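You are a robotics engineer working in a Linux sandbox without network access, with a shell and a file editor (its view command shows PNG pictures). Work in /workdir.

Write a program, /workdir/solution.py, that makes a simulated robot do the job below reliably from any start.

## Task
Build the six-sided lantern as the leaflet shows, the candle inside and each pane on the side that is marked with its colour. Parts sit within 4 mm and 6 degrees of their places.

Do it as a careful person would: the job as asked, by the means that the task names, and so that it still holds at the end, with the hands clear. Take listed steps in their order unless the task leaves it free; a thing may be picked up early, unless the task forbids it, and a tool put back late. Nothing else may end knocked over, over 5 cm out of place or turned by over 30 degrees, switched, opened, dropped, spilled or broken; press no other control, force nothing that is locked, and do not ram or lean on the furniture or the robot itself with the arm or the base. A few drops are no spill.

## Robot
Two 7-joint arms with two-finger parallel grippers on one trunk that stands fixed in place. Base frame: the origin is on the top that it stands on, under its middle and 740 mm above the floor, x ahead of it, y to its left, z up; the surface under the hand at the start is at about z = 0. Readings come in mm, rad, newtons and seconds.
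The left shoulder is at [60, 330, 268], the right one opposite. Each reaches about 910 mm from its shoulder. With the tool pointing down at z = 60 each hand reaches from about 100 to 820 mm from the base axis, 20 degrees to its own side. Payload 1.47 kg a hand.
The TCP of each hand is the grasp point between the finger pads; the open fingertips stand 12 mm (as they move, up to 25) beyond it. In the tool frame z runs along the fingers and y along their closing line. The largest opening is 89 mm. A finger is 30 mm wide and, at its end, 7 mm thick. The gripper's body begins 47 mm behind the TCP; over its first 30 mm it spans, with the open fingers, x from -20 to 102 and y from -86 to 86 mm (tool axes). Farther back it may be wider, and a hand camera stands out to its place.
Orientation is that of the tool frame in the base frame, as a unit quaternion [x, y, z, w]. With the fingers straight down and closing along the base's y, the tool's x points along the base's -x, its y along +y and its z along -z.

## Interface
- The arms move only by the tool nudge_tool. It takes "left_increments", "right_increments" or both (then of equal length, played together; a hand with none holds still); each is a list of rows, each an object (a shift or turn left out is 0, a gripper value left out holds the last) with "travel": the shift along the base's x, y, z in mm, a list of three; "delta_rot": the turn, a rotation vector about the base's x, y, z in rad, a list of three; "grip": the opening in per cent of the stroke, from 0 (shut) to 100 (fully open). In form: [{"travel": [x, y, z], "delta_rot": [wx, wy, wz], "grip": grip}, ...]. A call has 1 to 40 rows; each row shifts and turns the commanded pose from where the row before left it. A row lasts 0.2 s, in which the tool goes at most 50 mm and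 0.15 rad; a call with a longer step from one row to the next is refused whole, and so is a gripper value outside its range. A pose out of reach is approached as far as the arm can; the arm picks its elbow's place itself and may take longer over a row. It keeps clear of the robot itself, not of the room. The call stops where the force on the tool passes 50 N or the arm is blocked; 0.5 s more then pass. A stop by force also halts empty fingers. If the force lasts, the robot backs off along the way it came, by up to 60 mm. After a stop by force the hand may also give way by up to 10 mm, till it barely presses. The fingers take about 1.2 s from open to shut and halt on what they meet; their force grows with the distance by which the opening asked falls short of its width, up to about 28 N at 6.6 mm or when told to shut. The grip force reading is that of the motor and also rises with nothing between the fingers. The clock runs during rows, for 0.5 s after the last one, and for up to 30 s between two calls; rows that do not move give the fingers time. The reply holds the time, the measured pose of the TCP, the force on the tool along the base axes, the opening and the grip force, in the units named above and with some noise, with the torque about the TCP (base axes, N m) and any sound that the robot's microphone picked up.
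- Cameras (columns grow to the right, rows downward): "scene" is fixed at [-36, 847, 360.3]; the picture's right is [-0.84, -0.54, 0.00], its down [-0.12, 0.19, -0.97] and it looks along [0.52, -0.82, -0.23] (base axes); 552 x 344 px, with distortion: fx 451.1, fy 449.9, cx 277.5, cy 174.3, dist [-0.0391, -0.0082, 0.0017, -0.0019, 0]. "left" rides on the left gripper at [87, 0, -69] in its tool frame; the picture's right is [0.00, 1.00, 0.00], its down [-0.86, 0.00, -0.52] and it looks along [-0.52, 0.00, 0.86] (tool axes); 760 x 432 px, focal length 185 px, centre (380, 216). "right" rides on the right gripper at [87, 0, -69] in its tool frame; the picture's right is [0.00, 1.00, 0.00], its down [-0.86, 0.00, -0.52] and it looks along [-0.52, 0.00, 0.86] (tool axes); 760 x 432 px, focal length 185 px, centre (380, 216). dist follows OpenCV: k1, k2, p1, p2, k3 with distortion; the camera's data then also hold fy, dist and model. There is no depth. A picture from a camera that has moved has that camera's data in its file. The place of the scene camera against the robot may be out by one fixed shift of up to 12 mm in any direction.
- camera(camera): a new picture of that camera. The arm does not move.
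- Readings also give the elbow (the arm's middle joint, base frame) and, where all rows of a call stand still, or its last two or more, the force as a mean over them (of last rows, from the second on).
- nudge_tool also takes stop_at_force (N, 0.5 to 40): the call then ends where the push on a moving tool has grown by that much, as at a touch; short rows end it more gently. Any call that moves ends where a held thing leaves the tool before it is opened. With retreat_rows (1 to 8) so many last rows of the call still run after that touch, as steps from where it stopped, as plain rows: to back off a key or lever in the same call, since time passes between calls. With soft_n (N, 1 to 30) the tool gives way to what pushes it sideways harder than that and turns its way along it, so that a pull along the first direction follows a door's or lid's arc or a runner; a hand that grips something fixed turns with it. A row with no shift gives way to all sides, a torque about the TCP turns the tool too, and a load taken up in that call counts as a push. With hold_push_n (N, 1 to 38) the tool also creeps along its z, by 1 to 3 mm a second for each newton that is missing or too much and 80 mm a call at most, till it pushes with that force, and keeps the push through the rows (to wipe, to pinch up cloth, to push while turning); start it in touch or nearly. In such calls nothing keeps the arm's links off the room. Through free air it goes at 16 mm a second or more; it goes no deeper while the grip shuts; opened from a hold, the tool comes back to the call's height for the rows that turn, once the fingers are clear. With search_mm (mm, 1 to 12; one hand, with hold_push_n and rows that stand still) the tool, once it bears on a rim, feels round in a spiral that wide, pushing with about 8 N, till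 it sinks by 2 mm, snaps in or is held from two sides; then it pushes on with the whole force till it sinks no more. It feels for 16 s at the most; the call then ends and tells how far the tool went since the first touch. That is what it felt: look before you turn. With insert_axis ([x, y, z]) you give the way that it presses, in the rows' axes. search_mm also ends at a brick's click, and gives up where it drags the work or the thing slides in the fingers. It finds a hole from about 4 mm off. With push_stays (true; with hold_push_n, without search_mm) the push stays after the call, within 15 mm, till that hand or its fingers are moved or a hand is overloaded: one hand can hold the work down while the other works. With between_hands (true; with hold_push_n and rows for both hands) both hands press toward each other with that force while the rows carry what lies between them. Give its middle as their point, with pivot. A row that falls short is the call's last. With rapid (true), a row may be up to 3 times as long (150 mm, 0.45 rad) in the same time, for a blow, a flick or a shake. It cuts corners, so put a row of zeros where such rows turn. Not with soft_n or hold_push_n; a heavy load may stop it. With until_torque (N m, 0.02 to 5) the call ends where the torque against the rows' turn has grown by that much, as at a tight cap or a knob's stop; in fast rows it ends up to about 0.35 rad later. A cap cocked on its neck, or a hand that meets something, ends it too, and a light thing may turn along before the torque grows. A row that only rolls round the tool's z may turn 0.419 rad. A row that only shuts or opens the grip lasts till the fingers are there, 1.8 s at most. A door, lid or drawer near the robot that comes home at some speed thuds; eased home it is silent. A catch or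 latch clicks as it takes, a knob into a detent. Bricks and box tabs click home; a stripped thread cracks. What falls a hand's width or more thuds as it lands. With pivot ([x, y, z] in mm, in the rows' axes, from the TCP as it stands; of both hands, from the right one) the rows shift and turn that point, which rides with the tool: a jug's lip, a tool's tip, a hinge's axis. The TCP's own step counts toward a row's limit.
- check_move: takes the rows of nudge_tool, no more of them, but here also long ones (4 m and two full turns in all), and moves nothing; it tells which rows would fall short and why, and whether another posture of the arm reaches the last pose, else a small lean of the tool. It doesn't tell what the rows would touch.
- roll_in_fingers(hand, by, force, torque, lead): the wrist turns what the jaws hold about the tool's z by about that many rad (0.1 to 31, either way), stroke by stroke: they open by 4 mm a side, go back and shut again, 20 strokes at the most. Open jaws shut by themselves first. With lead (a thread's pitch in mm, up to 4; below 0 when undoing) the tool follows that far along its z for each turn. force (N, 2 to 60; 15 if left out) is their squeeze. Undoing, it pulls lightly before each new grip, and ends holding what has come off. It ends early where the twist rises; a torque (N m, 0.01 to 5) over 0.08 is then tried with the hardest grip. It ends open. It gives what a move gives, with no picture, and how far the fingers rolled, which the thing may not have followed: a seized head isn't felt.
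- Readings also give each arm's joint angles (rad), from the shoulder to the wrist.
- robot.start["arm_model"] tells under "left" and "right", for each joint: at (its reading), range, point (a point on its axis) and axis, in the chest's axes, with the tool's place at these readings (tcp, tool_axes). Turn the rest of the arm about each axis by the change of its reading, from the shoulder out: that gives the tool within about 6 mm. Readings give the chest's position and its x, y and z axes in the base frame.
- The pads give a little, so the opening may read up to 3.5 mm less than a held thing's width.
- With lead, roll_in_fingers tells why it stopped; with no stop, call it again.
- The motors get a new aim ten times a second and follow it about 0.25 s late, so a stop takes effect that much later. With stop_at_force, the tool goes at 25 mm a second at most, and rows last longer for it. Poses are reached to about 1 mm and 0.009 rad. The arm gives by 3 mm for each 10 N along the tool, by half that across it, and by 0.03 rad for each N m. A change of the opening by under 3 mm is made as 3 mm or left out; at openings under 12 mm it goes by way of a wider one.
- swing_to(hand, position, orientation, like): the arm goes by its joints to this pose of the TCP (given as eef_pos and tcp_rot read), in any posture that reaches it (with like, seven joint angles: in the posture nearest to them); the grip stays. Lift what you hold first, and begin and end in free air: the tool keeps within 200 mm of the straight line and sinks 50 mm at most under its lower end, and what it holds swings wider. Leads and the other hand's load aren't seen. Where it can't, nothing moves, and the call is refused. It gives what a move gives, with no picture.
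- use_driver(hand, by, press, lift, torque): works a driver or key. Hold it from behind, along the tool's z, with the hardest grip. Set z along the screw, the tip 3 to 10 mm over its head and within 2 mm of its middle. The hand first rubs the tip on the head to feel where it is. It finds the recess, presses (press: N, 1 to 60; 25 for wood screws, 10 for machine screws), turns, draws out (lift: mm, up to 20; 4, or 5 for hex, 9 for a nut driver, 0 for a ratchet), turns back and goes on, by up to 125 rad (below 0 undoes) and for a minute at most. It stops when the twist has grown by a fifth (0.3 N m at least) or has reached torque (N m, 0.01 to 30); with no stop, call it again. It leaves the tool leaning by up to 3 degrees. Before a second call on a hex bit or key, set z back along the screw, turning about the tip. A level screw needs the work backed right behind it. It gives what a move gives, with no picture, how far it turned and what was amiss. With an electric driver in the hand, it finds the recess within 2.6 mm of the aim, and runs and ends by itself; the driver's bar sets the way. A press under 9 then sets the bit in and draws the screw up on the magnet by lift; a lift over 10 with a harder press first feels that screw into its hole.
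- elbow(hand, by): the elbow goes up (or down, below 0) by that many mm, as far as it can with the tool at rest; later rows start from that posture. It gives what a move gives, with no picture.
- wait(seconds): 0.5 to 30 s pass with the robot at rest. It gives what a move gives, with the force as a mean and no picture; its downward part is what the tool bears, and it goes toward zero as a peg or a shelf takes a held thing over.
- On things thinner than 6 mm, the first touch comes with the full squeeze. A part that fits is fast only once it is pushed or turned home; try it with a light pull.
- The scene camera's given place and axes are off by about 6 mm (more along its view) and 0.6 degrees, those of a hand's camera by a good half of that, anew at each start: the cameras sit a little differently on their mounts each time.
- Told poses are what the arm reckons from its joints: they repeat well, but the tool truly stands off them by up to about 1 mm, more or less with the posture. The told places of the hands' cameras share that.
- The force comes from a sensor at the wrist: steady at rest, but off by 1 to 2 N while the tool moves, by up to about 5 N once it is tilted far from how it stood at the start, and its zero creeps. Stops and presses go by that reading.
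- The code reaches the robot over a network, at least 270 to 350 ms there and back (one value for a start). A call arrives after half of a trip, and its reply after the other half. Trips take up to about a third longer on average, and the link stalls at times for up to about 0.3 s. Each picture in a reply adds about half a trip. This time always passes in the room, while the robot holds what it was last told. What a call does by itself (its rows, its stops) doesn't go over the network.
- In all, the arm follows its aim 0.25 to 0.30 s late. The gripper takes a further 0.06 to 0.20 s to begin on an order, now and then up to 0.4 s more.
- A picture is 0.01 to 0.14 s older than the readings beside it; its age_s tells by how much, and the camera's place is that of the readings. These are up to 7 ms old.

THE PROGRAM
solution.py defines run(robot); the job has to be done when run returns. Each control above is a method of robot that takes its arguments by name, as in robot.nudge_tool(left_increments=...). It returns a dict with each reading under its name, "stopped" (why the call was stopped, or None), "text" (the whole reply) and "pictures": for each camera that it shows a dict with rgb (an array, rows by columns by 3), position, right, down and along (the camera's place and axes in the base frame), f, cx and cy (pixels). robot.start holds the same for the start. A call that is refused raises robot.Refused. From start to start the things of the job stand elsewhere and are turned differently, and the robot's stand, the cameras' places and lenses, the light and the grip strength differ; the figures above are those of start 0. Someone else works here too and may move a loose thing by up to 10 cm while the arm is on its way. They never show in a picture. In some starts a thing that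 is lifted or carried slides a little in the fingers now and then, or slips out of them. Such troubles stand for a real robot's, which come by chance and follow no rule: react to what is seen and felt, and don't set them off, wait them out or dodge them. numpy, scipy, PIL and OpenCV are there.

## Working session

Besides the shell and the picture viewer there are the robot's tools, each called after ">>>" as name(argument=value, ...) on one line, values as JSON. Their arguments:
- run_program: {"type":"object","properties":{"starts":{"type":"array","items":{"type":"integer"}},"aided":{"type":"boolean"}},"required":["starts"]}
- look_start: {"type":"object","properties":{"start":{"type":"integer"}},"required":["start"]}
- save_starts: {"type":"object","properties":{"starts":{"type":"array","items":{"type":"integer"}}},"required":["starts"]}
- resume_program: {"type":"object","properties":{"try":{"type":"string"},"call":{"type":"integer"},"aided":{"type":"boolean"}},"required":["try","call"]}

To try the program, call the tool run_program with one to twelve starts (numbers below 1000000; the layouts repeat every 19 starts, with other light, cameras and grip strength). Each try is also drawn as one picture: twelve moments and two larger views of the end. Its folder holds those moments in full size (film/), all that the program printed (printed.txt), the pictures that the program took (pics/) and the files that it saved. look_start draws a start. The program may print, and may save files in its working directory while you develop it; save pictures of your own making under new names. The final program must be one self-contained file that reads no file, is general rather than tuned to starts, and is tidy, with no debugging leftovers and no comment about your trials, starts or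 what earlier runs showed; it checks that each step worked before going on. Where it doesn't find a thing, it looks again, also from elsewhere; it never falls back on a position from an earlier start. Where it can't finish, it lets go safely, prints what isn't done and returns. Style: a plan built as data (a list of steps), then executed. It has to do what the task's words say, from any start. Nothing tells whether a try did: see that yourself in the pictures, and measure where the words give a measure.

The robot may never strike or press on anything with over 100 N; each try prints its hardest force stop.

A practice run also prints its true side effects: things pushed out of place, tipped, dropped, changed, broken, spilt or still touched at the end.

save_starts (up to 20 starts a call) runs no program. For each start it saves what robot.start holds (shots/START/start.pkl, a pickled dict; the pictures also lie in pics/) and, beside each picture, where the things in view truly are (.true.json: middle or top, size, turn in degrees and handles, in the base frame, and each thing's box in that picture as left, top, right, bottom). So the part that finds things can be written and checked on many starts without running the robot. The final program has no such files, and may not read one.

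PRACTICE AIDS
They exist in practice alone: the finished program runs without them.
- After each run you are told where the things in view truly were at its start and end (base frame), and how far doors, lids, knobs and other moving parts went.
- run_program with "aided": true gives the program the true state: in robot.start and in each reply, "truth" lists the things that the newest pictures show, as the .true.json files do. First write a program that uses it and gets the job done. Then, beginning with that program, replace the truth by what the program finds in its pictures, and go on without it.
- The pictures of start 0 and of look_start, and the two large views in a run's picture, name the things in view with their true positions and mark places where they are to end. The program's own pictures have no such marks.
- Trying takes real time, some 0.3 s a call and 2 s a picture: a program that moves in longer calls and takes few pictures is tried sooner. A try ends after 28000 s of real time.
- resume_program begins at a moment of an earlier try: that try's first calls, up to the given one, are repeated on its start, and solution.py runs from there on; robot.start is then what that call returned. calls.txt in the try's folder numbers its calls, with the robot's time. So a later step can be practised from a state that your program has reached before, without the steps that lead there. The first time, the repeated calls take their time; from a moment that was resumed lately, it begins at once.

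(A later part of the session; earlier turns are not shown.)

>>> run_program(starts=[48,49,50,52,53,54,55,56], aided=true)

```text
start 48: the program ran to its end; ended at 1768 s after 839 calls; force stops 0; side effects: none; picture: runs/036_start48/film.png
truly, at the start (base frame, mm): lantern plinth middle [368.0, 31.0, 11.0], turned -42.0 degrees; lantern post middle [194.0, 331.0, 70.0], turned -104.0 degrees; lantern post middle [180.0, 277.0, 70.0], turned -104.0 degrees; lantern post middle [167.0, 224.0, 70.0], turned -104.0 degrees; lantern post middle [252.0, 316.0, 70.0], turned -104.0 degrees; lantern post middle [238.0, 263.0, 70.0], turned -104.0 degrees; lantern post middle [225.0, 209.0, 70.0], turned -104.0 degrees; orange pane middle [242.0, -158.0, 62.0], turned -84.0 degrees; green pane middle [297.0, -153.0, 62.0], turned -84.0 degrees; blue pane middle [250.0, -242.0, 62.0], turned -84.0 degrees; orange pane middle [360.0, -231.0, 62.0], turned -84.0 degrees; green pane middle [348.0, -148.0, 62.0], turned -84.0 degrees; blue pane middle [305.0, -236.0, 62.0], turned -84.0 degrees; flameless votive middle [214.0, -41.0, 34.0], turned 155.0 degrees; lantern roof middle [415.0, 375.0, 51.0], turned -116.0 degrees; pane holder middle [299.0, -195.0, 12.0], turned -84.0 degrees
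truly, at the end (base frame, mm): lantern plinth middle [368.0, 31.0, 11.0], turned -42.0 degrees; lantern post middle [311.0, 12.0, 70.0], turned -162.0 degrees; lantern post middle [425.0, 50.0, 70.0], turned 19.0 degrees; lantern post middle [355.0, -28.0, 70.0], turned -101.0 degrees; lantern post middle [380.0, 90.0, 70.0], turned 78.0 degrees; lantern post middle [323.0, 71.0, 70.0], turned 139.0 degrees; lantern post middle [413.0, -9.0, 70.0], turned -41.0 degrees; orange pane middle [419.0, 20.0, 76.0], turned -103.0 degrees; blue pane middle [352.0, 80.0, 76.0], turned -162.0 degrees; orange pane middle [318.0, 42.0, 76.0], turned 78.0 degrees; green pane middle [333.0, -8.0, 76.0], turned -42.0 degrees; blue pane middle [384.0, -18.0, 76.0], turned -162.0 degrees; lantern roof middle [369.0, 30.0, 173.0], turned -162.0 degrees; pane holder middle [298.0, -195.0, 12.0], turned -84.0 degrees; leaflet middle [625.0, -124.0, 133.0], turned -90.0 degrees; post holder middle [209.0, 270.0, 11.0], turned -104.0 degrees
 1.8  0.3 -0.1] lean 90.0/90 yaw 81/81') 
[64] WAY move right cost 611 lean 0
[92] FOUND ('table', '[ 413. -350.   22.] err [ 0.4 -0.6  2.6] lean 84.2/90 yaw -151/30') 
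[94] WAY move right cost 611 lean 6
[122] FOUND ('table', '[ 390. -369.   19.] err [ 0.2  1.3 -0.1] lean 90.0/90 yaw -40/140') 
[124] WAY pass right cost 300 lean 0
[144] TWO SIDES candle s0.35 [-0.1 -0.7 -1.  -0.6  1.1  0. ] [420.  45. 283.] err [-0.2  0.2  0.8] lean 1.3/0 yaw -21/-103
[146] WAY seat left cost 0 lean 1
[186] post: INJECTED DROP u -0.01
[196] FOUND ('post holder', '[181. 277.  70.] err [ 0.5  0.2 -0. ] lean 0.0/0 yaw -104/-103') 
[248] NOT SITTING post
[358] TWO SIDES post s0.35 [ -1.5  -0.5 -17.2   0.1   0.4   0. ] [419.  55. 248.] err [-1.3  0.3 -2.4] lean 0.4/0 yaw -30/-30
[424] SOUND ['heard: thud']
[425] green pane: INJECTED DROP u -0.01
[440] FOUND ('table', '[320. -91.  20.] err [-0.3  0.7 -0.3] lean 75.3/105 yaw -29/-29') 
[443] WAY move left cost 651 lean 11
[450] green pane: the fingers did not get hold of it
[466] FOUND ('table', '[320. -92.  21.] err [-0.4 -0.   0.9] lean 75.6/105 yaw -30/-29') 
[469] WAY move left cost 673 lean 9
[481] REPOSTURE left travel<lay_down<free_hands<look_for
[499] FOUND ('table', '[359. 195.   2.] err [0.3 0.4 0. ] lean 90.0/90 yaw -50/-50') 
[502] WAY pass left cost 300 lean 0
[522] TWO SIDES pane s0.40 [-0.2 -0.4 -0.2 -0.6 -0.2  0.4] [420. -61. 259.] err [-0.2  0.3 -1.1] lean 0.5/180 yaw 0/0
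[524] WAY seat right cost 0 lean 0
[580] TWO SIDES pane s0.38 [ 1.2  0.3 -4.9 -0.2 -0.  -0.5] [421. -55. 269.] err [-0.1  1.4  0.2] lean 0.5/1 yaw -0/-180
[676] SOUND ['heard: thud']
[677] orange pane: INJECTED DROP u 0.48
[692] FOUND ('table', '[ 470. -139.    2.] err [-0.3  0.4  0. ] lean 90.0/90 yaw 90/-90') 
[695] WAY move left cost 633 lean 0
[723] FOUND ('table', '[364. 232.   2.] err [-0.  -0.1  0. ] lean 90.0/90 yaw -140/40') 
[726] WAY pass left cost 300 lean 0
[746] TWO SIDES pane s0.34 [   0.1   -0.6  108.5 -179.6    0.6   -0.4] [420. -62. 259.] err [-0.1  0.1 -0.2] lean 0.6/180 yaw -180/0
[748] WAY seat right cost 0 lean 1
[798] stopped follow<glide<rise<take<fetch stopped in row 7 (left hand): the held thing left the tool; the comman [415.8, 374.9, 210.8]
[798] roof: the left arm did not get there (stopped in row 7 (left hand): the held thing left the tool; the commanded pose is now the measured one)
[806] FOUND ('roof', '[399. 372.  51.] err [ 0.4 -0.1  0. ] lean 0.0/0 yaw 8/-111') 
[836] The lantern is built.
time 1768.0 cpu 190

start 49: the program ran to its end; ended at 1621 s after 705 calls; force stops 0; side effects: none; picture: runs/036_start49/film.png
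truly, at the start (base frame, mm): lantern plinth middle [206.0, -37.0, 11.0], turned 73.0 degrees; lantern post middle [289.0, 243.0, 70.0], turned -82.0 degrees; lantern post middle [297.0, 188.0, 70.0], turned -82.0 degrees; lantern post middle [305.0, 134.0, 70.0], turned -82.0 degrees; lantern post middle [348.0, 252.0, 70.0], turned -82.0 degrees; lantern post middle [356.0, 197.0, 70.0], turned -82.0 degrees; lantern post middle [364.0, 143.0, 70.0], turned -82.0 degrees; orange pane middle [269.0, -251.0, 62.0], turned -76.0 degrees; green pane middle [323.0, -238.0, 62.0], turned -76.0 degrees; blue pane middle [290.0, -332.0, 62.0], turned -76.0 degrees; orange pane middle [397.0, -305.0, 62.0], turned -76.0 degrees; green pane middle [373.0, -225.0, 62.0], turned -76.0 degrees; blue pane middle [343.0, -319.0, 62.0], turned -76.0 degrees; flameless votive middle [405.0, 43.0, 34.0], turned -82.0 degrees; lantern roof middle [535.0, 220.0, 51.0], turned 3.0 degrees; leaflet middle [580.0, -199.0, 133.0], turned -95.0 degrees
truly, at the end (base frame, mm): lantern plinth middle [206.0, -37.0, 11.0], turned 73.0 degrees; lantern post middle [148.0, -50.0, 70.0], turned -167.0 degrees; lantern post middle [247.0, -81.0, 70.0], turned -46.0 degrees; lantern post middle [265.0, -23.0, 70.0], turned 14.0 degrees; lantern post middle [165.0, 7.0, 70.0], turned 133.0 degrees; lantern post middle [224.0, 21.0, 70.0], turned 73.0 degrees; lantern post middle [189.0, -94.0, 70.0], turned -107.0 degrees; orange pane middle [218.0, -87.0, 76.0], turned -168.0 degrees; green pane middle [256.0, -52.0, 76.0], turned -107.0 degrees; blue pane middle [244.0, -1.0, 76.0], turned 132.0 degrees; orange pane middle [195.0, 14.0, 76.0], turned 13.0 degrees; green pane middle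 [237.0, -29.0, 76.0], turned -69.0 degrees; blue pane middle [168.0, -71.0, 76.0], turned 133.0 degrees; flameless votive middle [206.0, -37.0, 42.0], turned -113.0 degrees; lantern roof middle [535.0, 220.0, 51.0], turned 3.0 degrees; leaflet middle [580.0, -199.0, 133.0], turned -95.0 degrees
[105] SOUND ['heard: thud']
[106] post: INJECTED DROP u 0.02
[139] FOUND None [('lantern post', [301.0, 146.0, 84.0], -82.0, 12), ('lantern post', [307.0, 127.0, 71.0], -82.0, 7)]
[183] post: the fingers did not get hold of it
[190] FOUND ('post holder', '[305. 134.  70.] err [-0.2 -0.4  0. ] lean 0.0/0 yaw -81/-82') 
[303] FOUND ('table', '[261.  96.   9.] err [-0.4 -0.8 -0.3] lean 90.0/90 yaw -11/-11') 
[306] WAY move left cost 611 lean 0
[335] FOUND ('table', '[398.  17.   9.] err [ 0.4 -0.4 -0.2] lean 90.0/90 yaw -45/135') 
[338] WAY pass left cost 300 lean 0
[358] TWO SIDES post s0.43 [ 0.9 -1.4 -0.9 -0.1  0.1  0. ] [420. -58. 255.] err [ 0.8 -1.2 -1.6] lean 0.2/0 yaw -42/-94
[360] WAY seat right cost 60 lean 0
[432] SOUND ['heard: thud, thud']
[433] green pane: INJECTED DROP u 0.65
[448] FOUND ('table', '[ 306. -106.   26.] err [ 0.3 -1.3 -0.5] lean 90.0/90 yaw -64/8') 
[450] WAY pass right cost 333 lean 0
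[470] TWO SIDES pane s0.49 [  -0.6   -0.3  110.4 -179.8    1.5    0.2] [419.  52. 289.] err [ 0.  -0.6 -2.7] lean 0.4/0 yaw -89/-90
[472] WAY seat left cost 0 lean 0
[585] SOUND ['heard: thud']
[586] green pane: INJECTED DROP u 0.88
[611] FOUND ('table', '[238. -29.  90.] err [ 0.8  0.2 13.7] lean 8.1/8 yaw 112/-69') 
[614] WAY move left cost 713 lean 42
[621] green pane: the fingers did not get hold of it
[645] FOUND ('table', '[244. -21.  86.] err [ 7.5  7.8 10.3] lean 11.4/8 yaw 119/-69') 
[645] NO WAY ways
[645] NO WAY shoves
[678] NO WAY ways
[678] NO WAY shoves
[703] FOUND ('table', '[237. -29.  77.] err [-0.1 -0.4  0.8] lean 7.7/8 yaw 113/-69') 
[703] NO WAY ways
[703] NO WAY shoves
[703] Stopped: no hand gets at the next part.
[705] Not done: green pane, roof.
time 1621.2 cpu 304

start 50: the program ran to its end; ended at 10470 s after 4916 calls; force stops 0; side effects: none; picture: runs/036_start50/film.png
truly, at the start (base frame, mm): lantern plinth middle [347.0, 21.0, 11.0], turned -101.0 degrees; lantern post middle [222.0, 305.0, 70.0], turned -73.0 degrees; lantern post middle [239.0, 252.0, 70.0], turned -73.0 degrees; lantern post middle [255.0, 199.0, 70.0], turned -73.0 degrees; lantern post middle [280.0, 322.0, 70.0], turned -73.0 degrees; lantern post middle [296.0, 270.0, 70.0], turned -73.0 degrees; lantern post middle [312.0, 217.0, 70.0], turned -73.0 degrees; orange pane middle [264.0, -172.0, 62.0], turned -81.0 degrees; green pane middle [319.0, -163.0, 62.0], turned -81.0 degrees; blue pane middle [278.0, -255.0, 62.0], turned -81.0 degrees; orange pane middle [387.0, -237.0, 62.0], turned -81.0 degrees; green pane middle [369.0, -155.0, 62.0], turned -81.0 degrees; blue pane middle [332.0, -246.0, 62.0], turned -81.0 degrees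; flameless votive middle [200.0, 47.0, 34.0], turned -19.0 degrees; lantern roof middle [593.0, 288.0, 51.0], turned -41.0 degrees; leaflet middle [579.0, -77.0, 133.0], turned -99.0 degrees
truly, at the end (base frame, mm): lantern plinth middle [347.0, 22.0, 11.0], turned -101.0 degrees; lantern post middle [290.0, 3.0, 70.0], turned -163.0 degrees; lantern post middle [335.0, -37.0, 70.0], turned -102.0 degrees; lantern post middle [358.0, 81.0, 70.0], turned 79.0 degrees; lantern post middle [302.0, 62.0, 70.0], turned 138.0 degrees; lantern post middle [392.0, -18.0, 70.0], turned -42.0 degrees; lantern post middle [404.0, 41.0, 70.0], turned 18.0 degrees; orange pane middle [320.0, 25.0, 48.0], turned 154.0 degrees; green pane middle [296.0, 33.0, 76.0], turned 79.0 degrees; blue pane middle [381.0, 61.0, 76.0], turned -42.0 degrees; orange pane middle [330.0, 71.0, 76.0], turned -162.0 degrees; green pane middle [398.0, 12.0, 76.0], turned -102.0 degrees; blue pane middle [322.0, -233.0, 78.0], turned 20.0 degrees; flameless votive middle [346.0, 22.0, 42.0], turned -13.0 degrees; lantern roof middle [593.0, 288.0, 51.0], turned -41.0 degrees; pane holder middle [317.0, -203.0, 12.0], turned -86.0 degrees
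 pane 51.1
[4382] JAM pane 51.3
[4383] JAM pane 51.3
[4393] JAM pane 50.6
[4394] JAM pane 50.6
[4404] JAM pane 110.2
[4416] JAM pane 51.3
[4417] JAM pane 51.3
[4425] TWO SIDES pane s0.45 [-0.2  0.1  0.4  0.   0.1  0.3] [418. -55. 274.] err [-0.2 -1.1  0.1] lean 0.1/0 yaw -178/-179
[4436] JAM pane 50.9
[4437] JAM pane 50.9
[4450] JAM pane 110.1
[4461] JAM pane 110.1
[4474] JAM pane 109.5
[4485] JAM pane 50.9
[4486] JAM pane 51.0
[4494] TWO SIDES pane s0.53 [ 0.2  0.3 -0.3  0.   0.1  0.5] [418. -55. 274.] err [ 0.2 -1.1 -0.5] lean 0.2/0 yaw -178/-180
[4506] JAM pane 110.3
[4507] blue pane: it does not go into its place
[4515] JAM pane 10.2
[4526] FOUND ('pane holder', '[ 322. -245.   62.] err [ 0.9  0.2 -0. ] lean 0.0/0 yaw 94/94') 
[4526] NO WAY ways
[4526] NO WAY shoves
[4553] JAM pane 52.4
[4554] JAM pane 52.4
[4565] JAM pane 51.6
[4566] JAM pane 51.6
[4574] TWO SIDES pane s0.40 [-2.2 -0.9  0.5  0.1  0.1  1.8] [417. -55. 274.] err [ 0.1 -1.4  0.1] lean 0.4/0 yaw 1/0
[4587] JAM pane 50.6
[4588] JAM pane 50.5
[4601] JAM pane 50.8
[4602] JAM pane 50.8
[4613] JAM pane 51.6
[4614] JAM pane 51.6
[4628] JAM pane 50.7
[4629] JAM pane 50.7
[4643] JAM pane 50.5
[4644] JAM pane 50.7
[4652] TWO SIDES pane s0.50 [ 0.4  0.1  0.1 -0.  -0.3 -0.2] [418. -55. 274.] err [-0.  -1.8 -0.5] lean 0.3/0 yaw 1/0
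[4665] JAM pane 50.7
[4666] JAM pane 50.7
[4674] JAM pane 110.0
[4682] JAM pane 110.1
[4692] JAM pane 51.1
[4693] JAM pane 51.1
[4706] JAM pane 51.0
[4707] JAM pane 51.1
[4715] TWO SIDES pane s0.48 [ 0.1 -0.2 -0.3 -0.  -0.1  0.4] [417. -55. 274.] err [-0.5 -1.6 -0.1] lean 0.2/0 yaw 2/0
[4727] JAM pane 109.7
[4728] blue pane: it does not go into its place
[4740] JAM pane 12.5
[4753] JAM pane 11.2
[4761] TWO SIDES pane s0.50 [-0.  -0.4  0.2 -0.  -0.1  0.9] [417. -55. 275.] err [ 0.  -2.  -0.3] lean 0.6/1 yaw 3/0
[4773] JAM pane 13.2
[4786] JAM pane 12.0
[4799] JAM pane 13.8
[4809] JAM pane 13.9
[4820] JAM pane 15.6
[4828] TWO SIDES pane s0.46 [-0.2  0.2  0.1  0.1  0.1 -0.2] [417. -56. 275.] err [-0.2 -1.9 -0.1] lean 0.4/0 yaw 3/0
[4836] JAM pane 11.1
[4844] JAM pane 14.6
[4857] JAM pane 12.8
[4867] JAM pane 15.2
[4877] JAM pane 12.2
[4885] TWO SIDES pane s0.49 [-0.1 -0.1  0.3  0.  -0.1  0.4] [416. -56. 274.] err [-0.7 -2.2 -0.5] lean 0.5/1 yaw 3/0
[4895] JAM pane 15.4
[4914] FOUND ('table', '[ 323. -234.   78.] err [ 1.2 -0.6  0. ] lean 0.0/0 yaw -160/20') 
[4914] Stopped: no pane can be got into its place.
[4916] Not done: blue pane, orange pane, roof.
time 10469.6 cpu 596

start 52: the program ran to its end; ended at 1144 s after 448 calls; force stops 0; side effects: none; picture: runs/036_start52/film.png
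truly, at the start (base frame, mm): lantern plinth middle [260.0, -1.0, 11.0], turned 85.0 degrees; lantern post middle [280.0, 283.0, 70.0], turned -112.0 degrees; lantern post middle [259.0, 232.0, 70.0], turned -112.0 degrees; lantern post middle [239.0, 181.0, 70.0], turned -112.0 degrees; lantern post middle [336.0, 260.0, 70.0], turned -112.0 degrees; lantern post middle [315.0, 209.0, 70.0], turned -112.0 degrees; lantern post middle [294.0, 158.0, 70.0], turned -112.0 degrees; orange pane middle [279.0, -224.0, 62.0], turned -68.0 degrees; green pane middle [331.0, -203.0, 62.0], turned -68.0 degrees; blue pane middle [310.0, -302.0, 62.0], turned -68.0 degrees; orange pane middle [413.0, -261.0, 62.0], turned -68.0 degrees; green pane middle [378.0, -184.0, 62.0], turned -68.0 degrees; blue pane middle [362.0, -281.0, 62.0], turned -68.0 degrees; flameless votive middle [427.0, -94.0, 34.0], turned 175.0 degrees; lantern roof middle [532.0, 325.0, 51.0], turned 134.0 degrees; pane holder middle [344.0, -243.0, 12.0], turned -68.0 degrees
truly, at the end (base frame, mm): lantern plinth middle [260.0, -1.0, 11.0], turned 85.0 degrees; lantern post middle [280.0, 283.0, 70.0], turned -112.0 degrees; lantern post middle [259.0, 232.0, 70.0], turned -112.0 degrees; lantern post middle [239.0, 181.0, 70.0], turned -112.0 degrees; lantern post middle [336.0, 260.0, 70.0], turned -112.0 degrees; lantern post middle [315.0, 209.0, 70.0], turned -112.0 degrees; lantern post middle [294.0, 158.0, 70.0], turned -112.0 degrees; orange pane middle [279.0, -224.0, 62.0], turned -68.0 degrees; green pane middle [331.0, -203.0, 62.0], turned -68.0 degrees; blue pane middle [310.0, -302.0, 62.0], turned -68.0 degrees; orange pane middle [413.0, -261.0, 62.0], turned -68.0 degrees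; green pane middle [378.0, -184.0, 62.0], turned -68.0 degrees; blue pane middle [362.0, -281.0, 62.0], turned -68.0 degrees; flameless votive middle [336.0, 377.0, 19.0], turned 160.0 degrees; lantern roof middle [532.0, 325.0, 51.0], turned 134.0 degrees; pane holder middle [344.0, -243.0, 12.0], turned -68.0 degrees
[46] SOUND ['heard: thud']
[47] candle: INJECTED DROP u 0.63
[62] FOUND ('table', '[319. 111.  19.] err [ 0.5  1.  -0. ] lean 90.0/90 yaw 150/97') 
[65] WAY move left cost 600 lean 0
[75] candle: the fingers did not get hold of it
[90] FOUND ('table', '[319. 108.  19.] err [ 1.4  0.9 -0. ] lean 90.0/90 yaw 98/96') 
[93] WAY move left cost 640 lean 20
[121] FOUND ('table', '[377. 384.  20.] err [0.5 1.6 0.8] lean 86.6/90 yaw 16/-165') 
[123] WAY move left cost 600 lean 3
[134] candle: the fingers did not get hold of it
[149] FOUND ('table', '[378. 383.  19.] err [0.6 0.  0.4] lean 85.5/90 yaw 13/-164') 
[151] SHOVE left [417. 384.  50.] [359. 368.  50.]
[171] FOUND ('table', '[325. 368.  19.] err [-0.1 -0.6 -0.1] lean 85.4/90 yaw 14/-165') 
[173] WAY move left cost 600 lean 5
[184] candle: the fingers did not get hold of it
[199] FOUND ('table', '[325. 369.  20.] err [0.3 0.6 0.5] lean 85.3/90 yaw 13/-165') 
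[201] WAY move left cost 611 lean 5
[230] FOUND ('table', '[296. 442.  19.] err [ 0.6  1.  -0.1] lean 90.0/90 yaw 29/-150') 
[232] WAY move left cost 600 lean 0
[242] candle: the fingers did not get hold of it
[257] FOUND ('table', '[295. 442.  20.] err [0.4 1.2 0.8] lean 87.7/90 yaw 26/-150') 
[259] SHOVE left [265. 494.  34.] [310. 416.  34.]
[279] FOUND ('table', '[337. 375.  19.] err [ 0.6  1.8 -0. ] lean 90.0/90 yaw 33/-145') 
[281] WAY move left cost 600 lean 0
[291] candle: the fingers did not get hold of it
[306] FOUND ('table', '[338. 373.  19.] err [0.6 0.2 0.5] lean 88.1/90 yaw 124/-146') 
[308] WAY move left cost 611 lean 2
[336] FOUND ('table', '[377. 454.  21.] err [-0.2  1.3  2. ] lean 86.0/90 yaw 23/-156') 
[338] WAY move left cost 600 lean 4
[348] candle: the fingers did not get hold of it
[363] FOUND ('table', '[377. 454.  22.] err [-0.   1.3  2.5] lean 85.5/90 yaw -176/-156') 
[365] SHOVE left [381. 498.  50.] [381. 408.  50.]
[386] FOUND ('table', '[372. 378.  18.] err [ 0.7  1.5 -0.5] lean 87.6/90 yaw 174/177') 
[388] WAY move left cost 611 lean 2
[416] FOUND ('table', '[325. 397.  22.] err [1.5 1.6 2.8] lean 84.7/90 yaw -48/160') 
[418] WAY move left cost 633 lean 16
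[446] FOUND ('table', '[336. 379.  19.] err [0.4 1.6 0. ] lean 90.0/90 yaw -20/160') 
[446] Stopped: no candle can be got into its place.
[448] Not done: candle, post, post, post, post, post, post, blue pane, green pane, orange pane, blue pane, green pane, orange pane, roof.
time 1143.7 cpu 288

start 53: the program ran to its end; ended at 1459 s after 697 calls; force stops 0; side effects: none; picture: runs/036_start53/film.png
truly, at the start (base frame, mm): lantern plinth middle [200.0, -16.0, 11.0], turned -12.0 degrees; lantern post middle [306.0, 285.0, 70.0], turned -122.0 degrees; lantern post middle [277.0, 239.0, 70.0], turned -122.0 degrees; lantern post middle [248.0, 192.0, 70.0], turned -122.0 degrees; lantern post middle [357.0, 254.0, 70.0], turned -122.0 degrees; lantern post middle [328.0, 207.0, 70.0], turned -122.0 degrees; lantern post middle [299.0, 160.0, 70.0], turned -122.0 degrees; orange pane middle [223.0, -163.0, 62.0], turned -120.0 degrees; green pane middle [271.0, -190.0, 62.0], turned -120.0 degrees; blue pane middle [181.0, -236.0, 62.0], turned -120.0 degrees; orange pane middle [277.0, -291.0, 62.0], turned -120.0 degrees; green pane middle [315.0, -216.0, 62.0], turned -120.0 degrees; blue pane middle [229.0, -263.0, 62.0], turned -120.0 degrees; flameless votive middle [389.0, 9.0, 34.0], turned 44.0 degrees; lantern roof middle [520.0, 326.0, 51.0], turned 45.0 degrees; pane holder middle [248.0, -226.0, 12.0], turned -120.0 degrees
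truly, at the end (base frame, mm): lantern plinth middle [200.0, -16.0, 11.0], turned -12.0 degrees; lantern post middle [160.0, -61.0, 70.0], turned -131.0 degrees; lantern post middle [219.0, -73.0, 70.0], turned -72.0 degrees; lantern post middle [259.0, -28.0, 70.0], turned -11.0 degrees; lantern post middle [240.0, 29.0, 70.0], turned 48.0 degrees; orange pane middle [250.0, 0.0, 76.0], turned -72.0 degrees; green pane middle [190.0, -66.0, 76.0], turned 168.0 degrees; blue pane middle [239.0, -51.0, 76.0], turned -132.0 degrees; lantern roof middle [201.0, -17.0, 173.0], turned -12.0 degrees; post holder middle [304.0, 222.0, 11.0], turned -121.0 degrees; pane holder middle [248.0, -226.0, 12.0], turned -120.0 degrees; leaflet middle [657.0, -35.0, 133.0], turned -88.0 degrees
[42] SOUND ['heard: thud']
[43] candle: INJECTED DROP u 0.21
[59] FOUND ('table', '[436.  54.  19.] err [ 2.5 -0.5 -0.1] lean 90.0/90 yaw -46/-48') 
[61] WAY pass right cost 300 lean 0
[81] TWO SIDES candle s0.39 [ 0.4 -1.5  0.6 -0.9 -1.9  0.2] [419.  45. 284.] err [ 1.5 -1.8  1.5] lean 2.2/0 yaw 10/88
[83] WAY seat left cost 0 lean 2
[160] SOUND ['heard: thud']
[161] post: INJECTED DROP u -0.13
[176] FOUND ('table', '[210. 156.  26.] err [-0.7 -2.5  1.3] lean 71.2/106 yaw -25/19') 
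[179] WAY pass left cost 300 lean 19
[192] REPOSTURE left travel<pass_over<fetch
[202] TWO SIDES post s0.48 [ 2.2 -2.2 -0.8 -1.9 -1.9  0. ] [419. -52. 254.] err [-0.2 -0.6 -0.7] lean 2.7/2 yaw -46/-79
[204] WAY seat right cost 50 lean 7
[373] SOUND ['heard: thud']
[374] blue pane: INJECTED DROP u 0.88
[391] FOUND ('table', '[437.  42.   2.] err [ 2.3 -1.4  0. ] lean 90.0/90 yaw -92/87') 
[393] WAY pass right cost 300 lean 0
[413] TWO SIDES pane s0.36 [-0.5  0.6  0.7 -0.3  0.3 -1.1] [420.  61. 260.] err [ 1.7 -0.9  0.1] lean 0.7/0 yaw 179/0
[415] WAY seat left cost 0 lean 1
[517] SOUND ['heard: thud']
[518] blue pane: INJECTED DROP u 0.38
[533] FOUND ('table', '[368. -37.   2.] err [ 2.4 -0.1  0. ] lean 90.0/90 yaw -42/-43') 
[535] WAY pass right cost 300 lean 0
[555] TWO SIDES pane s0.34 [   0.5    0.4  107.7 -179.7   -0.7    0.5] [421.  61. 259.] err [ 1.7 -1.1 -0.7] lean 0.5/0 yaw -1/0
[557] WAY seat left cost 0 lean 0
[615] TWO SIDES pane s0.41 [-0.8 -0.9 -6.3  0.1 -0.5  1.4] [418. -56. 268.] err [-0.6 -1.3  1. ] lean 0.6/0 yaw 2/-180
[697] The lantern is built.
time 1458.9 cpu 121

start 54: the program ran to its end; ended at 1677 s after 785 calls; force stops 0; side effects: none; picture: runs/036_start54/film.png
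truly, at the start (base frame, mm): lantern plinth middle [290.0, 22.0, 11.0], turned 19.0 degrees; lantern post middle [271.0, 306.0, 70.0], turned -105.0 degrees; lantern post middle [257.0, 253.0, 70.0], turned -105.0 degrees; lantern post middle [243.0, 200.0, 70.0], turned -105.0 degrees; lantern post middle [329.0, 291.0, 70.0], turned -105.0 degrees; lantern post middle [315.0, 237.0, 70.0], turned -105.0 degrees; lantern post middle [301.0, 184.0, 70.0], turned -105.0 degrees; orange pane middle [188.0, -142.0, 62.0], turned -114.0 degrees; green pane middle [238.0, -164.0, 62.0], turned -114.0 degrees; blue pane middle [154.0, -218.0, 62.0], turned -114.0 degrees; orange pane middle [254.0, -264.0, 62.0], turned -114.0 degrees; green pane middle [285.0, -186.0, 62.0], turned -114.0 degrees; blue pane middle [204.0, -241.0, 62.0], turned -114.0 degrees; flameless votive middle [459.0, 84.0, 34.0], turned 147.0 degrees; lantern roof middle [506.0, 301.0, 51.0], turned 92.0 degrees; pane holder middle [219.0, -202.0, 12.0], turned -114.0 degrees
truly, at the end (base frame, mm): lantern plinth middle [290.0, 22.0, 11.0], turned 19.0 degrees; lantern post middle [336.0, -18.0, 70.0], turned -41.0 degrees; lantern post middle [234.0, 2.0, 70.0], turned -161.0 degrees; lantern post middle [245.0, 61.0, 70.0], turned 139.0 degrees; lantern post middle [279.0, -37.0, 70.0], turned -101.0 degrees; lantern post middle [347.0, 41.0, 70.0], turned 20.0 degrees; green pane middle [308.0, -27.0, 76.0], turned -160.0 degrees; blue pane middle [342.0, 12.0, 76.0], turned 79.0 degrees; orange pane middle [257.0, -18.0, 76.0], turned -40.0 degrees; blue pane middle [239.0, 31.0, 76.0], turned -100.0 degrees; lantern roof middle [291.0, 21.0, 173.0], turned 19.0 degrees; post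 holder middle [286.0, 245.0, 11.0], turned -105.0 degrees; pane holder middle [220.0, -201.0, 12.0], turned -115.0 degrees; leaflet middle [629.0, -50.0, 133.0], turned -90.0 degrees
[103] SOUND ['heard: thud']
[104] post: INJECTED DROP u 0.91
[120] FOUND ('table', '[328. 157.   9.] err [-0.6  0.5 -0.3] lean 90.0/90 yaw -46/-46') 
[122] WAY move left cost 724 lean 40
[150] FOUND ('table', '[385. 330.   9.] err [ 0.   0.3 -0.1] lean 90.0/90 yaw 10/-170') 
[152] WAY move left cost 622 lean 0
[166] REPOSTURE left travel<lay_down<free_hands<look_for
[184] FOUND ('table', '[408. 158.   9.] err [-0.5  0.2 -0. ] lean 90.0/90 yaw -180/0') 
[187] WAY pass left cost 300 lean 0
[207] TWO SIDES post s0.49 [ 0.8  0.1 -0.7 -0.2 -0.1  0. ] [419. -57. 256.] err [-1.1 -0.4 -0.5] lean 0.3/0 yaw -148/-89
[209] WAY seat right cost 0 lean 0
[339] SOUND ['heard: thud, thud']
[340] post: INJECTED DROP u 1.02
[355] FOUND ('table', '[444.  99.   9.] err [-0.2  0.8 -0.2] lean 90.0/90 yaw -63/-63') 
[358] WAY move left cost 611 lean 0
[390] FOUND ('table', '[407. 126.   9.] err [-0.4  0.7 -0.1] lean 90.0/90 yaw -180/180') 
[393] WAY pass left cost 300 lean 0
[413] TWO SIDES post s0.41 [ 0.2  0.7 -1.  -0.3 -0.4 -0. ] [420. -58. 256.] err [-0.4 -0.7 -1.5] lean 0.7/0 yaw 140/-89
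[415] WAY seat right cost 0 lean 1
[461] SOUND ['heard: thud']
[462] blue pane: INJECTED DROP u 0.60
[477] FOUND ('table', '[366. -87.   2.] err [-1.  -0.9  0. ] lean 90.0/90 yaw 117/-63') 
[480] WAY pass left cost 333 lean 0
[500] TWO SIDES pane s0.53 [ 0.5  0.6  0.1  0.2 -0.3  1.1] [419. -61. 292.] err [-0.7 -0.2  0.4] lean 0.4/180 yaw -179/0
[502] WAY seat right cost 0 lean 0
[679] SOUND ['heard: thud']
[680] orange pane: INJECTED DROP u 0.26
[697] FOUND ('table', '[157. -70.  17.] err [-0.3  0.2  2.1] lean 73.6/105 yaw -129/-130') 
[699] WAY pass right cost 333 lean 16
[711] REPOSTURE right travel<pass_over<fetch
[721] TWO SIDES pane s0.48 [-0.5 -0.1  4.4  0.1  0.2 -0.2] [420.  57. 295.] err [-1.1 -1.9  2.8] lean 0.3/1 yaw 180/180
[723] WAY seat left cost 0 lean 0
[785] The lantern is built.
time 1676.5 cpu 193

start 55: the program ran to its end; ended at 1908 s after 867 calls; force stops 0; side effects: none; picture: runs/036_start55/film.png
truly, at the start (base frame, mm): lantern plinth middle [366.0, 42.0, 11.0], turned -26.0 degrees; lantern post middle [257.0, 358.0, 70.0], turned -103.0 degrees; lantern post middle [245.0, 304.0, 70.0], turned -103.0 degrees; lantern post middle [232.0, 250.0, 70.0], turned -103.0 degrees; lantern post middle [316.0, 344.0, 70.0], turned -103.0 degrees; lantern post middle [303.0, 290.0, 70.0], turned -103.0 degrees; lantern post middle [291.0, 237.0, 70.0], turned -103.0 degrees; orange pane middle [354.0, -127.0, 62.0], turned -93.0 degrees; green pane middle [408.0, -129.0, 62.0], turned -93.0 degrees; blue pane middle [350.0, -211.0, 62.0], turned -93.0 degrees; orange pane middle [460.0, -216.0, 62.0], turned -93.0 degrees; green pane middle [460.0, -132.0, 62.0], turned -93.0 degrees; blue pane middle [405.0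, -213.0, 62.0], turned -93.0 degrees; flameless votive middle [221.0, 164.0, 34.0], turned -90.0 degrees; lantern roof middle [493.0, 341.0, 51.0], turned -30.0 degrees; pane holder middle [405.0, -171.0, 12.0], turned -93.0 degrees
truly, at the end (base frame, mm): lantern plinth middle [367.0, 42.0, 11.0], turned -26.0 degrees; lantern post middle [317.0, 9.0, 70.0], turned -146.0 degrees; lantern post middle [417.0, 75.0, 70.0], turned 34.0 degrees; lantern post middle [371.0, -18.0, 70.0], turned -86.0 degrees; lantern post middle [363.0, 102.0, 70.0], turned 94.0 degrees; lantern post middle [420.0, 15.0, 70.0], turned -26.0 degrees; lantern post middle [313.0, 69.0, 70.0], turned 154.0 degrees; orange pane middle [315.0, 39.0, 76.0], turned 94.0 degrees; green pane middle [389.0, 89.0, 76.0], turned 154.0 degrees; blue pane middle [338.0, 85.0, 76.0], turned -146.0 degrees; orange pane middle [419.0, 46.0, 76.0], turned -86.0 degrees; green pane middle [344.0, -5.0, 76.0], turned 154.0 degrees; blue pane middle [396.0, -1.0, 76.0], turned 35.0 degrees; lantern roof middle [368.0, 42.0, 173.0], turned -86.0 degrees; pane holder middle [404.0, -171.0, 12.0], turned -93.0 degrees; post holder middle [274.0, 297.0, 11.0], turned -103.0 degrees
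 DROP u 0.48
[112] FOUND ('table', '[262. 116.   9.] err [ 0.5 -0.3 -0.3] lean 90.0/90 yaw -7/173') 
[115] WAY pass left cost 300 lean 0
[135] TWO SIDES post s0.46 [ 0.6  1.4 -0.3  0.2 -0.   0. ] [420. -56. 256.] err [ 0.4 -0.1 -0.4] lean 0.5/0 yaw 44/-92
[137] WAY seat right cost 40 lean 9
[207] SOUND ['heard: thud']
[208] post: INJECTED DROP u 0.19
[223] FOUND ('table', '[272. 237.  32.] err [ 0.4 -1.   0.8] lean 90.0/90 yaw -27/153') 
[226] WAY move left cost 666 lean 0
[256] FOUND ('table', '[252. -10.   9.] err [ 1.1  0.2 -0. ] lean 90.0/90 yaw -5/175') 
[259] WAY pass left cost 344 lean 0
[279] TWO SIDES post s0.39 [ 1.1  0.4  0.  -0.3  0.1  0. ] [420. -56. 300.] err [ 0.7  0.8 -0.3] lean 0.2/0 yaw 56/-103
[281] WAY seat right cost 0 lean 1
[482] SOUND ['heard: thud']
[483] orange pane: INJECTED DROP u 0.97
[499] FOUND ('table', '[470. -57.   2.] err [ 1.6 -0.3  0. ] lean 90.0/90 yaw -112/68') 
[499] NO WAY ways
[499] NO WAY shoves
[531] NO WAY ways
[531] NO WAY shoves
[544] SOUND ['heard: thud']
[545] blue pane: INJECTED DROP u 0.31
[560] FOUND ('table', '[ 357. -276.   18.] err [0.9 0.2 0.4] lean 72.8/106 yaw -170/10') 
[562] WAY pass right cost 300 lean 17
[584] TWO SIDES pane s0.41 [-0.7 -1.2 -0.4 -0.1  0.3 -0. ] [421.  57. 261.] err [ 1.5 -0.2  0. ] lean 0.5/180 yaw 180/0
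[586] WAY seat left cost 0 lean 0
[616] NO WAY ways
[616] NO WAY shoves
[639] TWO SIDES pane s0.38 [ -0.5  -0.8 -16.    0.1  -0.1   1. ] [419. -56. 257.] err [ 0.1 -0.2  0.5] lean 0.4/1 yaw 1/-180
[658] WAY move right cost 723 lean 20
[669] orange pane: the fingers did not get hold of it
[684] FOUND ('table', '[472. -57.   2.] err [1.1 0.5 0. ] lean 90.0/90 yaw 60/60') 
[684] NO WAY ways
[686] SHOVE right [390. -67.  26.] [447. -52.  26.]
[707] FOUND ('table', '[472. -58.   2.] err [1.  0.4 0. ] lean 90.0/90 yaw -120/60') 
[709] SHOVE right [389. -67.  26.] [447. -52.  26.]
[730] FOUND ('table', '[472. -57.   2.] err [1.2 0.5 0. ] lean 90.0/90 yaw -120/60') 
[730] NO WAY ways
[732] SHOVE right [389. -67.  26.] [447. -52.  26.]
[754] FOUND ('table', '[472. -58.   2.] err [1.  0.4 0. ] lean 90.0/90 yaw -120/60') 
[756] WAY move right cost 651 lean 20
[784] FOUND ('table', '[258. -63.   2.] err [1.  0.5 0. ] lean 90.0/90 yaw -160/-160') 
[786] WAY pass right cost 300 lean 0
[806] TWO SIDES pane s0.41 [ -0.8   0.1 108.2 179.7   0.2   0.8] [420.  61. 260.] err [ 1.2  0.1 -0.3] lean 0.8/180 yaw 180/180
[808] WAY seat left cost 0 lean 1
[867] The lantern is built.
time 1908.0 cpu 246

start 56: the program ran to its end; ended at 1665 s after 774 calls; force stops 0; side effects: none; picture: runs/036_start56/film.png
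truly, at the start (base frame, mm): lantern plinth middle [177.0, -45.0, 11.0], turned -100.0 degrees; lantern post middle [197.0, 261.0, 70.0], turned -93.0 degrees; lantern post middle [194.0, 207.0, 70.0], turned -93.0 degrees; lantern post middle [191.0, 152.0, 70.0], turned -93.0 degrees; lantern post middle [257.0, 258.0, 70.0], turned -93.0 degrees; lantern post middle [254.0, 203.0, 70.0], turned -93.0 degrees; lantern post middle [251.0, 148.0, 70.0], turned -93.0 degrees; orange pane middle [419.0, -149.0, 62.0], turned -122.0 degrees; green pane middle [466.0, -179.0, 62.0], turned -122.0 degrees; blue pane middle [374.0, -220.0, 62.0], turned -122.0 degrees; orange pane middle [467.0, -279.0, 62.0], turned -122.0 degrees; green pane middle [509.0, -206.0, 62.0], turned -122.0 degrees; blue pane middle [421.0, -250.0, 62.0], turned -122.0 degrees; flameless votive middle [348.0, 46.0, 34.0], turned 75.0 degrees; lantern roof middle [582.0, 303.0, 51.0], turned 7.0 degrees; pane holder middle [442.0, -213.0, 12.0], turned -122.0 degrees
truly, at the end (base frame, mm): lantern plinth middle [177.0, -45.0, 11.0], turned -100.0 degrees; lantern post middle [188.0, 14.0, 70.0], turned 80.0 degrees; lantern post middle [167.0, -104.0, 70.0], turned -100.0 degrees; lantern post middle [234.0, -25.0, 70.0], turned 19.0 degrees; lantern post middle [223.0, -84.0, 70.0], turned -40.0 degrees; orange pane middle [195.0, -94.0, 76.0], turned 19.0 degrees; green pane middle [228.0, -54.0, 76.0], turned -100.0 degrees; blue pane middle [211.0, -6.0, 76.0], turned -41.0 degrees; orange pane middle [159.0, 4.0, 76.0], turned -160.0 degrees; lantern roof middle [178.0, -46.0, 173.0], turned -40.0 degrees; pane holder middle [441.0, -213.0, 12.0], turned -122.0 degrees; post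 holder middle [224.0, 205.0, 11.0], turned -93.0 degrees; leaflet middle [662.0, -41.0, 133.0], turned -90.0 degrees
[68] SOUND ['heard: thud']
[69] post: INJECTED DROP u 0.20
[86] FOUND ('table', '[149. 214.   9.] err [ 0.8  1.  -0.3] lean 90.0/90 yaw -20/159') 
[89] WAY move left cost 724 lean 40
[102] REPOSTURE left travel<lay_down<free_hands<look_for
[120] FOUND ('table', '[363. 302.   9.] err [ 1.  -0.2 -0. ] lean 90.0/90 yaw 5/5') 
[122] WAY move left cost 600 lean 0
[151] FOUND ('table', '[396. 199.   9.] err [ 2.   0.4 -0. ] lean 90.0/90 yaw 160/160') 
[153] WAY pass right cost 344 lean 0
[173] TWO SIDES post s0.42 [-1.   1.   0.7 -0.2  0.  -0. ] [420.  55. 301.] err [ 0.9 -0.6 -0.1] lean 0.3/0 yaw 147/96
[175] WAY seat left cost 0 lean 0
[192] REPOSTURE left travel<offer<put<put<fetch
[275] SOUND ['heard: thud, thud']
[276] post: INJECTED DROP u 0.90
[292] FOUND ('table', '[216. -53.  32.] err [-0.  -1.2  1. ] lean 90.0/90 yaw -21/-22') 
[294] WAY move right cost 644 lean 0
[322] FOUND ('table', '[335.  18.   9.] err [ 0.8  1.  -0.2] lean 90.0/90 yaw 45/45') 
[325] WAY pass left cost 300 lean 0
[337] REPOSTURE left travel<pass_over<fetch
[347] TWO SIDES post s0.41 [ 0.9 -0.9  1.8 -1.9 -1.8 -0. ] [420. -56. 257.] err [1.  0.4 1.5] lean 2.6/3 yaw -47/-79
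[349] WAY seat right cost 50 lean 7
[509] SOUND ['heard: thud']
[510] orange pane: INJECTED DROP u 0.25
[525] FOUND ('table', '[319. -62.   2.] err [1.  0.6 0. ] lean 90.0/90 yaw -132/-132') 
[527] WAY pass right cost 333 lean 0
[547] TWO SIDES pane s0.50 [ -0.2  -0.5 108.2 179.4   0.2   0.3] [419.  60. 293.] err [ 1.3 -0.2 -0.2] lean 0.8/0 yaw -180/180
[549] WAY seat left cost 0 lean 1
[621] SOUND ['heard: thud']
[622] green pane: INJECTED DROP u 0.91
[639] FOUND ('table', '[174.  11.  77.] err [-0.5 -0.4  1. ] lean 2.6/4 yaw 116/-64') 
[642] WAY move left cost 463 lean 3
[673] FOUND ('table', '[373.  17.  54.] err [ 0.2 -0.5  0. ] lean 0.0/0 yaw 136/-45') 
[676] WAY seat left cost 0 lean 0
[773] The lantern is built.
time 1664.6 cpu 210
```

```bash
cd /workdir; cut -c1-170 runs/036_start50/printed.txt | head -24; echo; grep -A1 -B4 "close False" runs/036_start52/log.txt | cut -c1-190 | head -40
```

```text
[210] SOUND ['heard: thud']
[211] post: INJECTED DROP u 0.11
[226] FOUND ('table', '[374. 129.   9.] err [ 0.9 -1.  -0.3] lean 90.0/90 yaw 62/-118') 
[229] WAY pass left cost 344 lean 0
[249] TWO SIDES post s0.42 [ 0.8  0.3 -1.1  0.3  0.1  0. ] [421. -57. 300.] err [ 0.9 -0.1 -0.2] lean 0.4/0 yaw 45/-92
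[251] WAY seat right cost 0 lean 0
[255] WAY seat right cost 0 lean 0
[332] SOUND ['heard: thud']
[333] green pane: INJECTED DROP u 0.11
[348] FOUND ('table', '[380. -84.  50.] err [ 0.8 -1.2  0.5] lean 90.0/91 yaw 72/98') 
[348] NO WAY ways
[348] NO WAY shoves
[376] WAY move right cost 680 lean 40
[406] FOUND ('table', '[210. -37.  26.] err [ 0.1  0.2 -0.5] lean 90.0/90 yaw 112/-60') 
[408] WAY pass right cost 300 lean 0
[420] REPOSTURE right travel<pass_over<fetch
[430] TWO SIDES pane s0.50 [ 1.  -0.7 -0.2 -0.1 -0.8  1.6] [420.  52. 259.] err [ 0.5 -1.5 -1.1] lean 0.8/0 yaw -89/-90
[432] WAY seat left cost 0 lean 1
[480] SOUND ['heard: thud']
[481] orange pane: INJECTED DROP u 0.96
[497] FOUND ('table', '[326.  58.  45.] err [ 0.2 -1.3  1.3] lean 90.0/90 yaw -15/165') 
[497] NO WAY ways
[497] NO WAY shoves
[527] JAM pane 43.4

PRINT 65 WAY move left cost 600 lean 0
[65 150s] CANDLE left turn 180 lean 90 r 364 wrist -140 -140 cost 600
[67 153s]   stray True s0.62 n64 [318. 111.  19.] err [ 0.4  0.6 -0. ] lean 90.0/90 yaw -175/97
[69 156s]   stray True s0.65 n66 [318. 111.  19.] err [ 0.3  0.6 -0. ] lean 90.0/90 yaw -175/97
[75 170s]   close False opening 56.1 miss [  0.2  -0.3 -58.1   0.   -0.2  -0. ] force [0.1, 0.2, 0.3]
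PRINT 75 candle: the fingers did not get hold of it
--
PRINT 123 WAY move left cost 600 lean 3
[123 299s] CANDLE left turn 90 lean 90 r 319 wrist -89 -89 cost 600
[125 302s]   stray True s0.78 n68 [377. 384.  19.] err [0.1 2.4 0. ] lean 90.0/90 yaw 16/-165
[127 304s]   stray True s0.81 n67 [377. 384.  19.] err [ 0.2  2.3 -0. ] lean 90.0/90 yaw 16/-165
[134 320s]   close False opening 56.4 miss [  3.3   0.6 -56.9  -0.2  -0.    0.2] force [-0.5, 0.3, 0.2]
PRINT 134 candle: the fingers did not get hold of it
--
PRINT 173 WAY move left cost 600 lean 5
[173 429s] CANDLE left turn -301 lean 90 r 264 wrist -89 -89 cost 600
[175 432s]   stray True s0.71 n66 [325. 368.  19.] err [ 0.1 -0.7 -0. ] lean 90.0/90 yaw 16/-165
[177 435s]   stray True s0.84 n69 [325. 368.  19.] err [ 0.2 -0.8 -0. ] lean 90.0/90 yaw 15/-165
[184 450s]   close False opening 55.5 miss [  5.2  -0.2 -57.2   0.2  -0.3   0.5] force [0.0, 0.2, 0.3]
PRINT 184 candle: the fingers did not get hold of it
--
PRINT 232 WAY move left cost 600 lean 0
[232 578s] CANDLE left turn 158 lean 90 r 261 wrist -94 -94 cost 600
[234 581s]   stray True s0.75 n64 [295. 442.  19.] err [ 0.3  1.4 -0.1] lean 90.0/90 yaw 30/-150
[236 583s]   stray True s0.80 n66 [295. 442.  20.] err [0.3 1.3 1.4] lean 85.9/90 yaw 20/-150
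[242 597s]   close False opening 55.2 miss [ -0.6  -0.  -55.9   0.1   0.3  -0.4] force [0.2, 0.4, 0.0]
PRINT 242 candle: the fingers did not get hold of it
--
PRINT 281 WAY move left cost 600 lean 0
[281 712s] CANDLE left turn 103 lean 90 r 268 wrist -73 -73 cost 600
[283 716s]   stray True s0.75 n64 [336. 375.  19.] err [ 0.5  1.7 -0. ] lean 90.0/90 yaw 34/-145
[285 718s]   stray True s0.81 n64 [337. 375.  19.] err [ 0.6  1.5 -0. ] lean 90.0/90 yaw 34/-145
[291 732s]   close False opening 56.1 miss [  0.2   0.1 -57.8   0.4   0.    0.1] force [0.0, 0.4, 0.7]
PRINT 291 candle: the fingers did not get hold of it
--
PRINT 338 WAY move left cost 600 lean 4
[338 858s] CANDLE left turn 105 lean 90 r 340 wrist -93 -93 cost 600
[340 861s]   stray True s0.86 n64 [377. 454.  22.] err [-0.2  1.2  2.7] lean 84.9/90 yaw 23/-156
[342 864s]   stray True s0.84 n70 [377. 454.  21.] err [-0.1  1.1  2. ] lean 85.4/90 yaw 23/-156
[348 877s]   close False opening 56.1 miss [ -3.4   0.3 -55.5   0.2  -0.2  -0. ] force [0.1, 0.4, 0.6]
```

```bash
cd /workdir && grep -h -B2 "close False" runs/036_start{48,49,55}/log.txt runs/035_start{40,45}/log.txt | cut -c1-190 | head -40; sed -n '/def close_on/,/def holds/p' src/e_hands.py
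```

```text
[445 932s]   stray True s0.92 n79 [320. -92.  21.] err [-0.3  0.4  1.4] lean 74.8/105 yaw -29/-29
[447 934s]   stray True s0.91 n79 [320. -91.  21.] err [-0.3  0.5  1.1] lean 74.9/105 yaw -29/-29
[450 942s]   close False opening 68.8 miss [ -5.5   1.1 -67.3  -0.   -0.1  -0.1] force [0.4, -1.0, -0.4]
--
[178 403s]   track post holder 325.8 192.1 0.0 y98.8 l0.0 s0.67 n484
[180 406s]   track post holder 325.6 192.4 0.0 y98.6 l0.0 s0.71 n485
[183 411s]   close False opening 35.6 miss [   0.3   -0.2 -101.4    0.     0.     0. ] force [-0.3, -0.1, 0.3]
--
[616 1364s]   stray True s0.70 n60 [238. -29.  89.] err [ 0.9  0.2 13.4] lean 8.2/8 yaw 113/-69
[618 1367s]   stray True s0.76 n49 [238. -29.  89.] err [ 0.8  0.2 13.4] lean 8.0/8 yaw 113/-69
[621 1375s]   close False opening 69.3 miss [-43.9   0.5 -48.2  -0.   -0.   -0.2] force [0.4, 0.0, 1.0]
--
[660 1388s]   stray True s0.96 n82 [470. -57.   2.] err [ 1.7 -0.2  0. ] lean 90.0/90 yaw -112/68
[662 1390s]   stray True s0.98 n82 [470. -57.   2.] err [ 1.7 -0.1  0. ] lean 90.0/90 yaw -112/68
[669 1407s]   close False opening 59.7 miss [-21.5   1.  -59.9   0.2   0.3   0.2] force [0.9, -1.0, 0.2]
--
[472 1040s]   stray True s0.89 n82 [330.  43.  19.] err [-0.2 -0.3  0.3] lean 80.0/80 yaw -67/113
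[474 1042s]   stray True s0.88 n82 [330.  43.  19.] err [-0.2 -0.2  0.1] lean 80.2/80 yaw -67/113
[480 1056s]   close False opening 69.4 miss [-34.8   0.7 -53.7  -0.3  -0.    0. ] force [-0.1, -0.1, -0.4]
--
[65 146s]   stray True s0.81 n68 [234. -66.  19.] err [ 0.8 -0.2 -0. ] lean 90.0/90 yaw 75/179
[67 149s]   stray True s0.92 n62 [234. -67.  21.] err [ 0.6 -1.   2.3] lean 86.3/90 yaw 73/179
[73 163s]   close False opening 55.6 miss [ -7.2   0.7 -55.6  -0.   -0.2   0. ] force [-0.3, 0.6, -0.2]
--
[633 1363s]   stray True s0.96 n76 [461.   8.  34.] err [-0.5  0.6  0.8] lean 71.6/108 yaw -22/-23
[635 1365s]   stray True s0.89 n76 [460.   7.  34.] err [-0.6  0.5  0.7] lean 71.9/108 yaw -23/-23
[645 1386s]   close False opening 69.2 miss [-26.8  -1.  -56.7  -0.4   0.1  -0.1] force [-0.7, 1.3, -0.3]
--
[988 2313s]   stray True s0.96 n82 [ 526. -326.    2.] err [1.3 0.8 0. ] lean 90.0/90 yaw 32/-148
[990 2316s]   stray True s0.95 n82 [ 526. -326.    2.] err [1.2 0.7 0. ] lean 90.0/90 yaw 32/-148
[994 2324s]   close False opening 68.4 miss [  0.3  -0.8 -90.2  -0.1   0.2   0.1] force [-0.1, 1.6, -0.6]
--
[1036 2436s]   stray True s1.00 n80 [ 550. -369.    2.] err [1.3 0.7 0. ] lean 90.0/90 yaw 30/-150
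[1038 2438s]   stray True s0.97 n80 [ 550. -369.    2.] err [1.2 0.8 0. ] lean 90.0/90 yaw 30/-150
[1041 2446s]   close False opening 69.2 miss [ 22.6  -0.3 -63.8  -0.1   0.1   0. ] force [0.0, 1.6, -0.5]
--
[1859 5456s]   stray True s0.65 n26 [ 381. -109.   54.] err [-11.6   4.9 -22. ] lean 0.0/0 yaw -30/-19
[1861 5458s]   stray True s0.71 n17 [ 383. -107.   54.] err [-10.2   6.9 -22. ] lean 0.0/0 yaw -30/-19
[1868 5475s]   close False opening 68.4 miss [-46.   -1.1 -31.5  -0.1  -0.2   0.2] force [0.4, 0.9, 0.0]
    def close_on(self, goal, out, grasp):
        """Feels its way in to a grip and closes, or else backs out. Across a part it first finds what that lies on."""
        growth, self.grasp = finger_length(grasp.width) - finger_length(grasp.opening), grasp
        touched = self.feel(goal[:3, 3] - self.at[:3, 3] - (growth + 5) * grasp.across * out, 5 - 2 * grasp.across, 5)
        if not touched or grasp.across and (self.at[:3, 3] - goal[:3, 3]) @ out < 4:
            if grasp.across:
                self.shift(growth * out, 3)
            else:
                self.settle(goal)
            self.grip(0)
            if self.holds():
                return True
            self.grip(grasp.opening)
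        self.shift(60 * out, 10)
        return False

    def holds(self):
```

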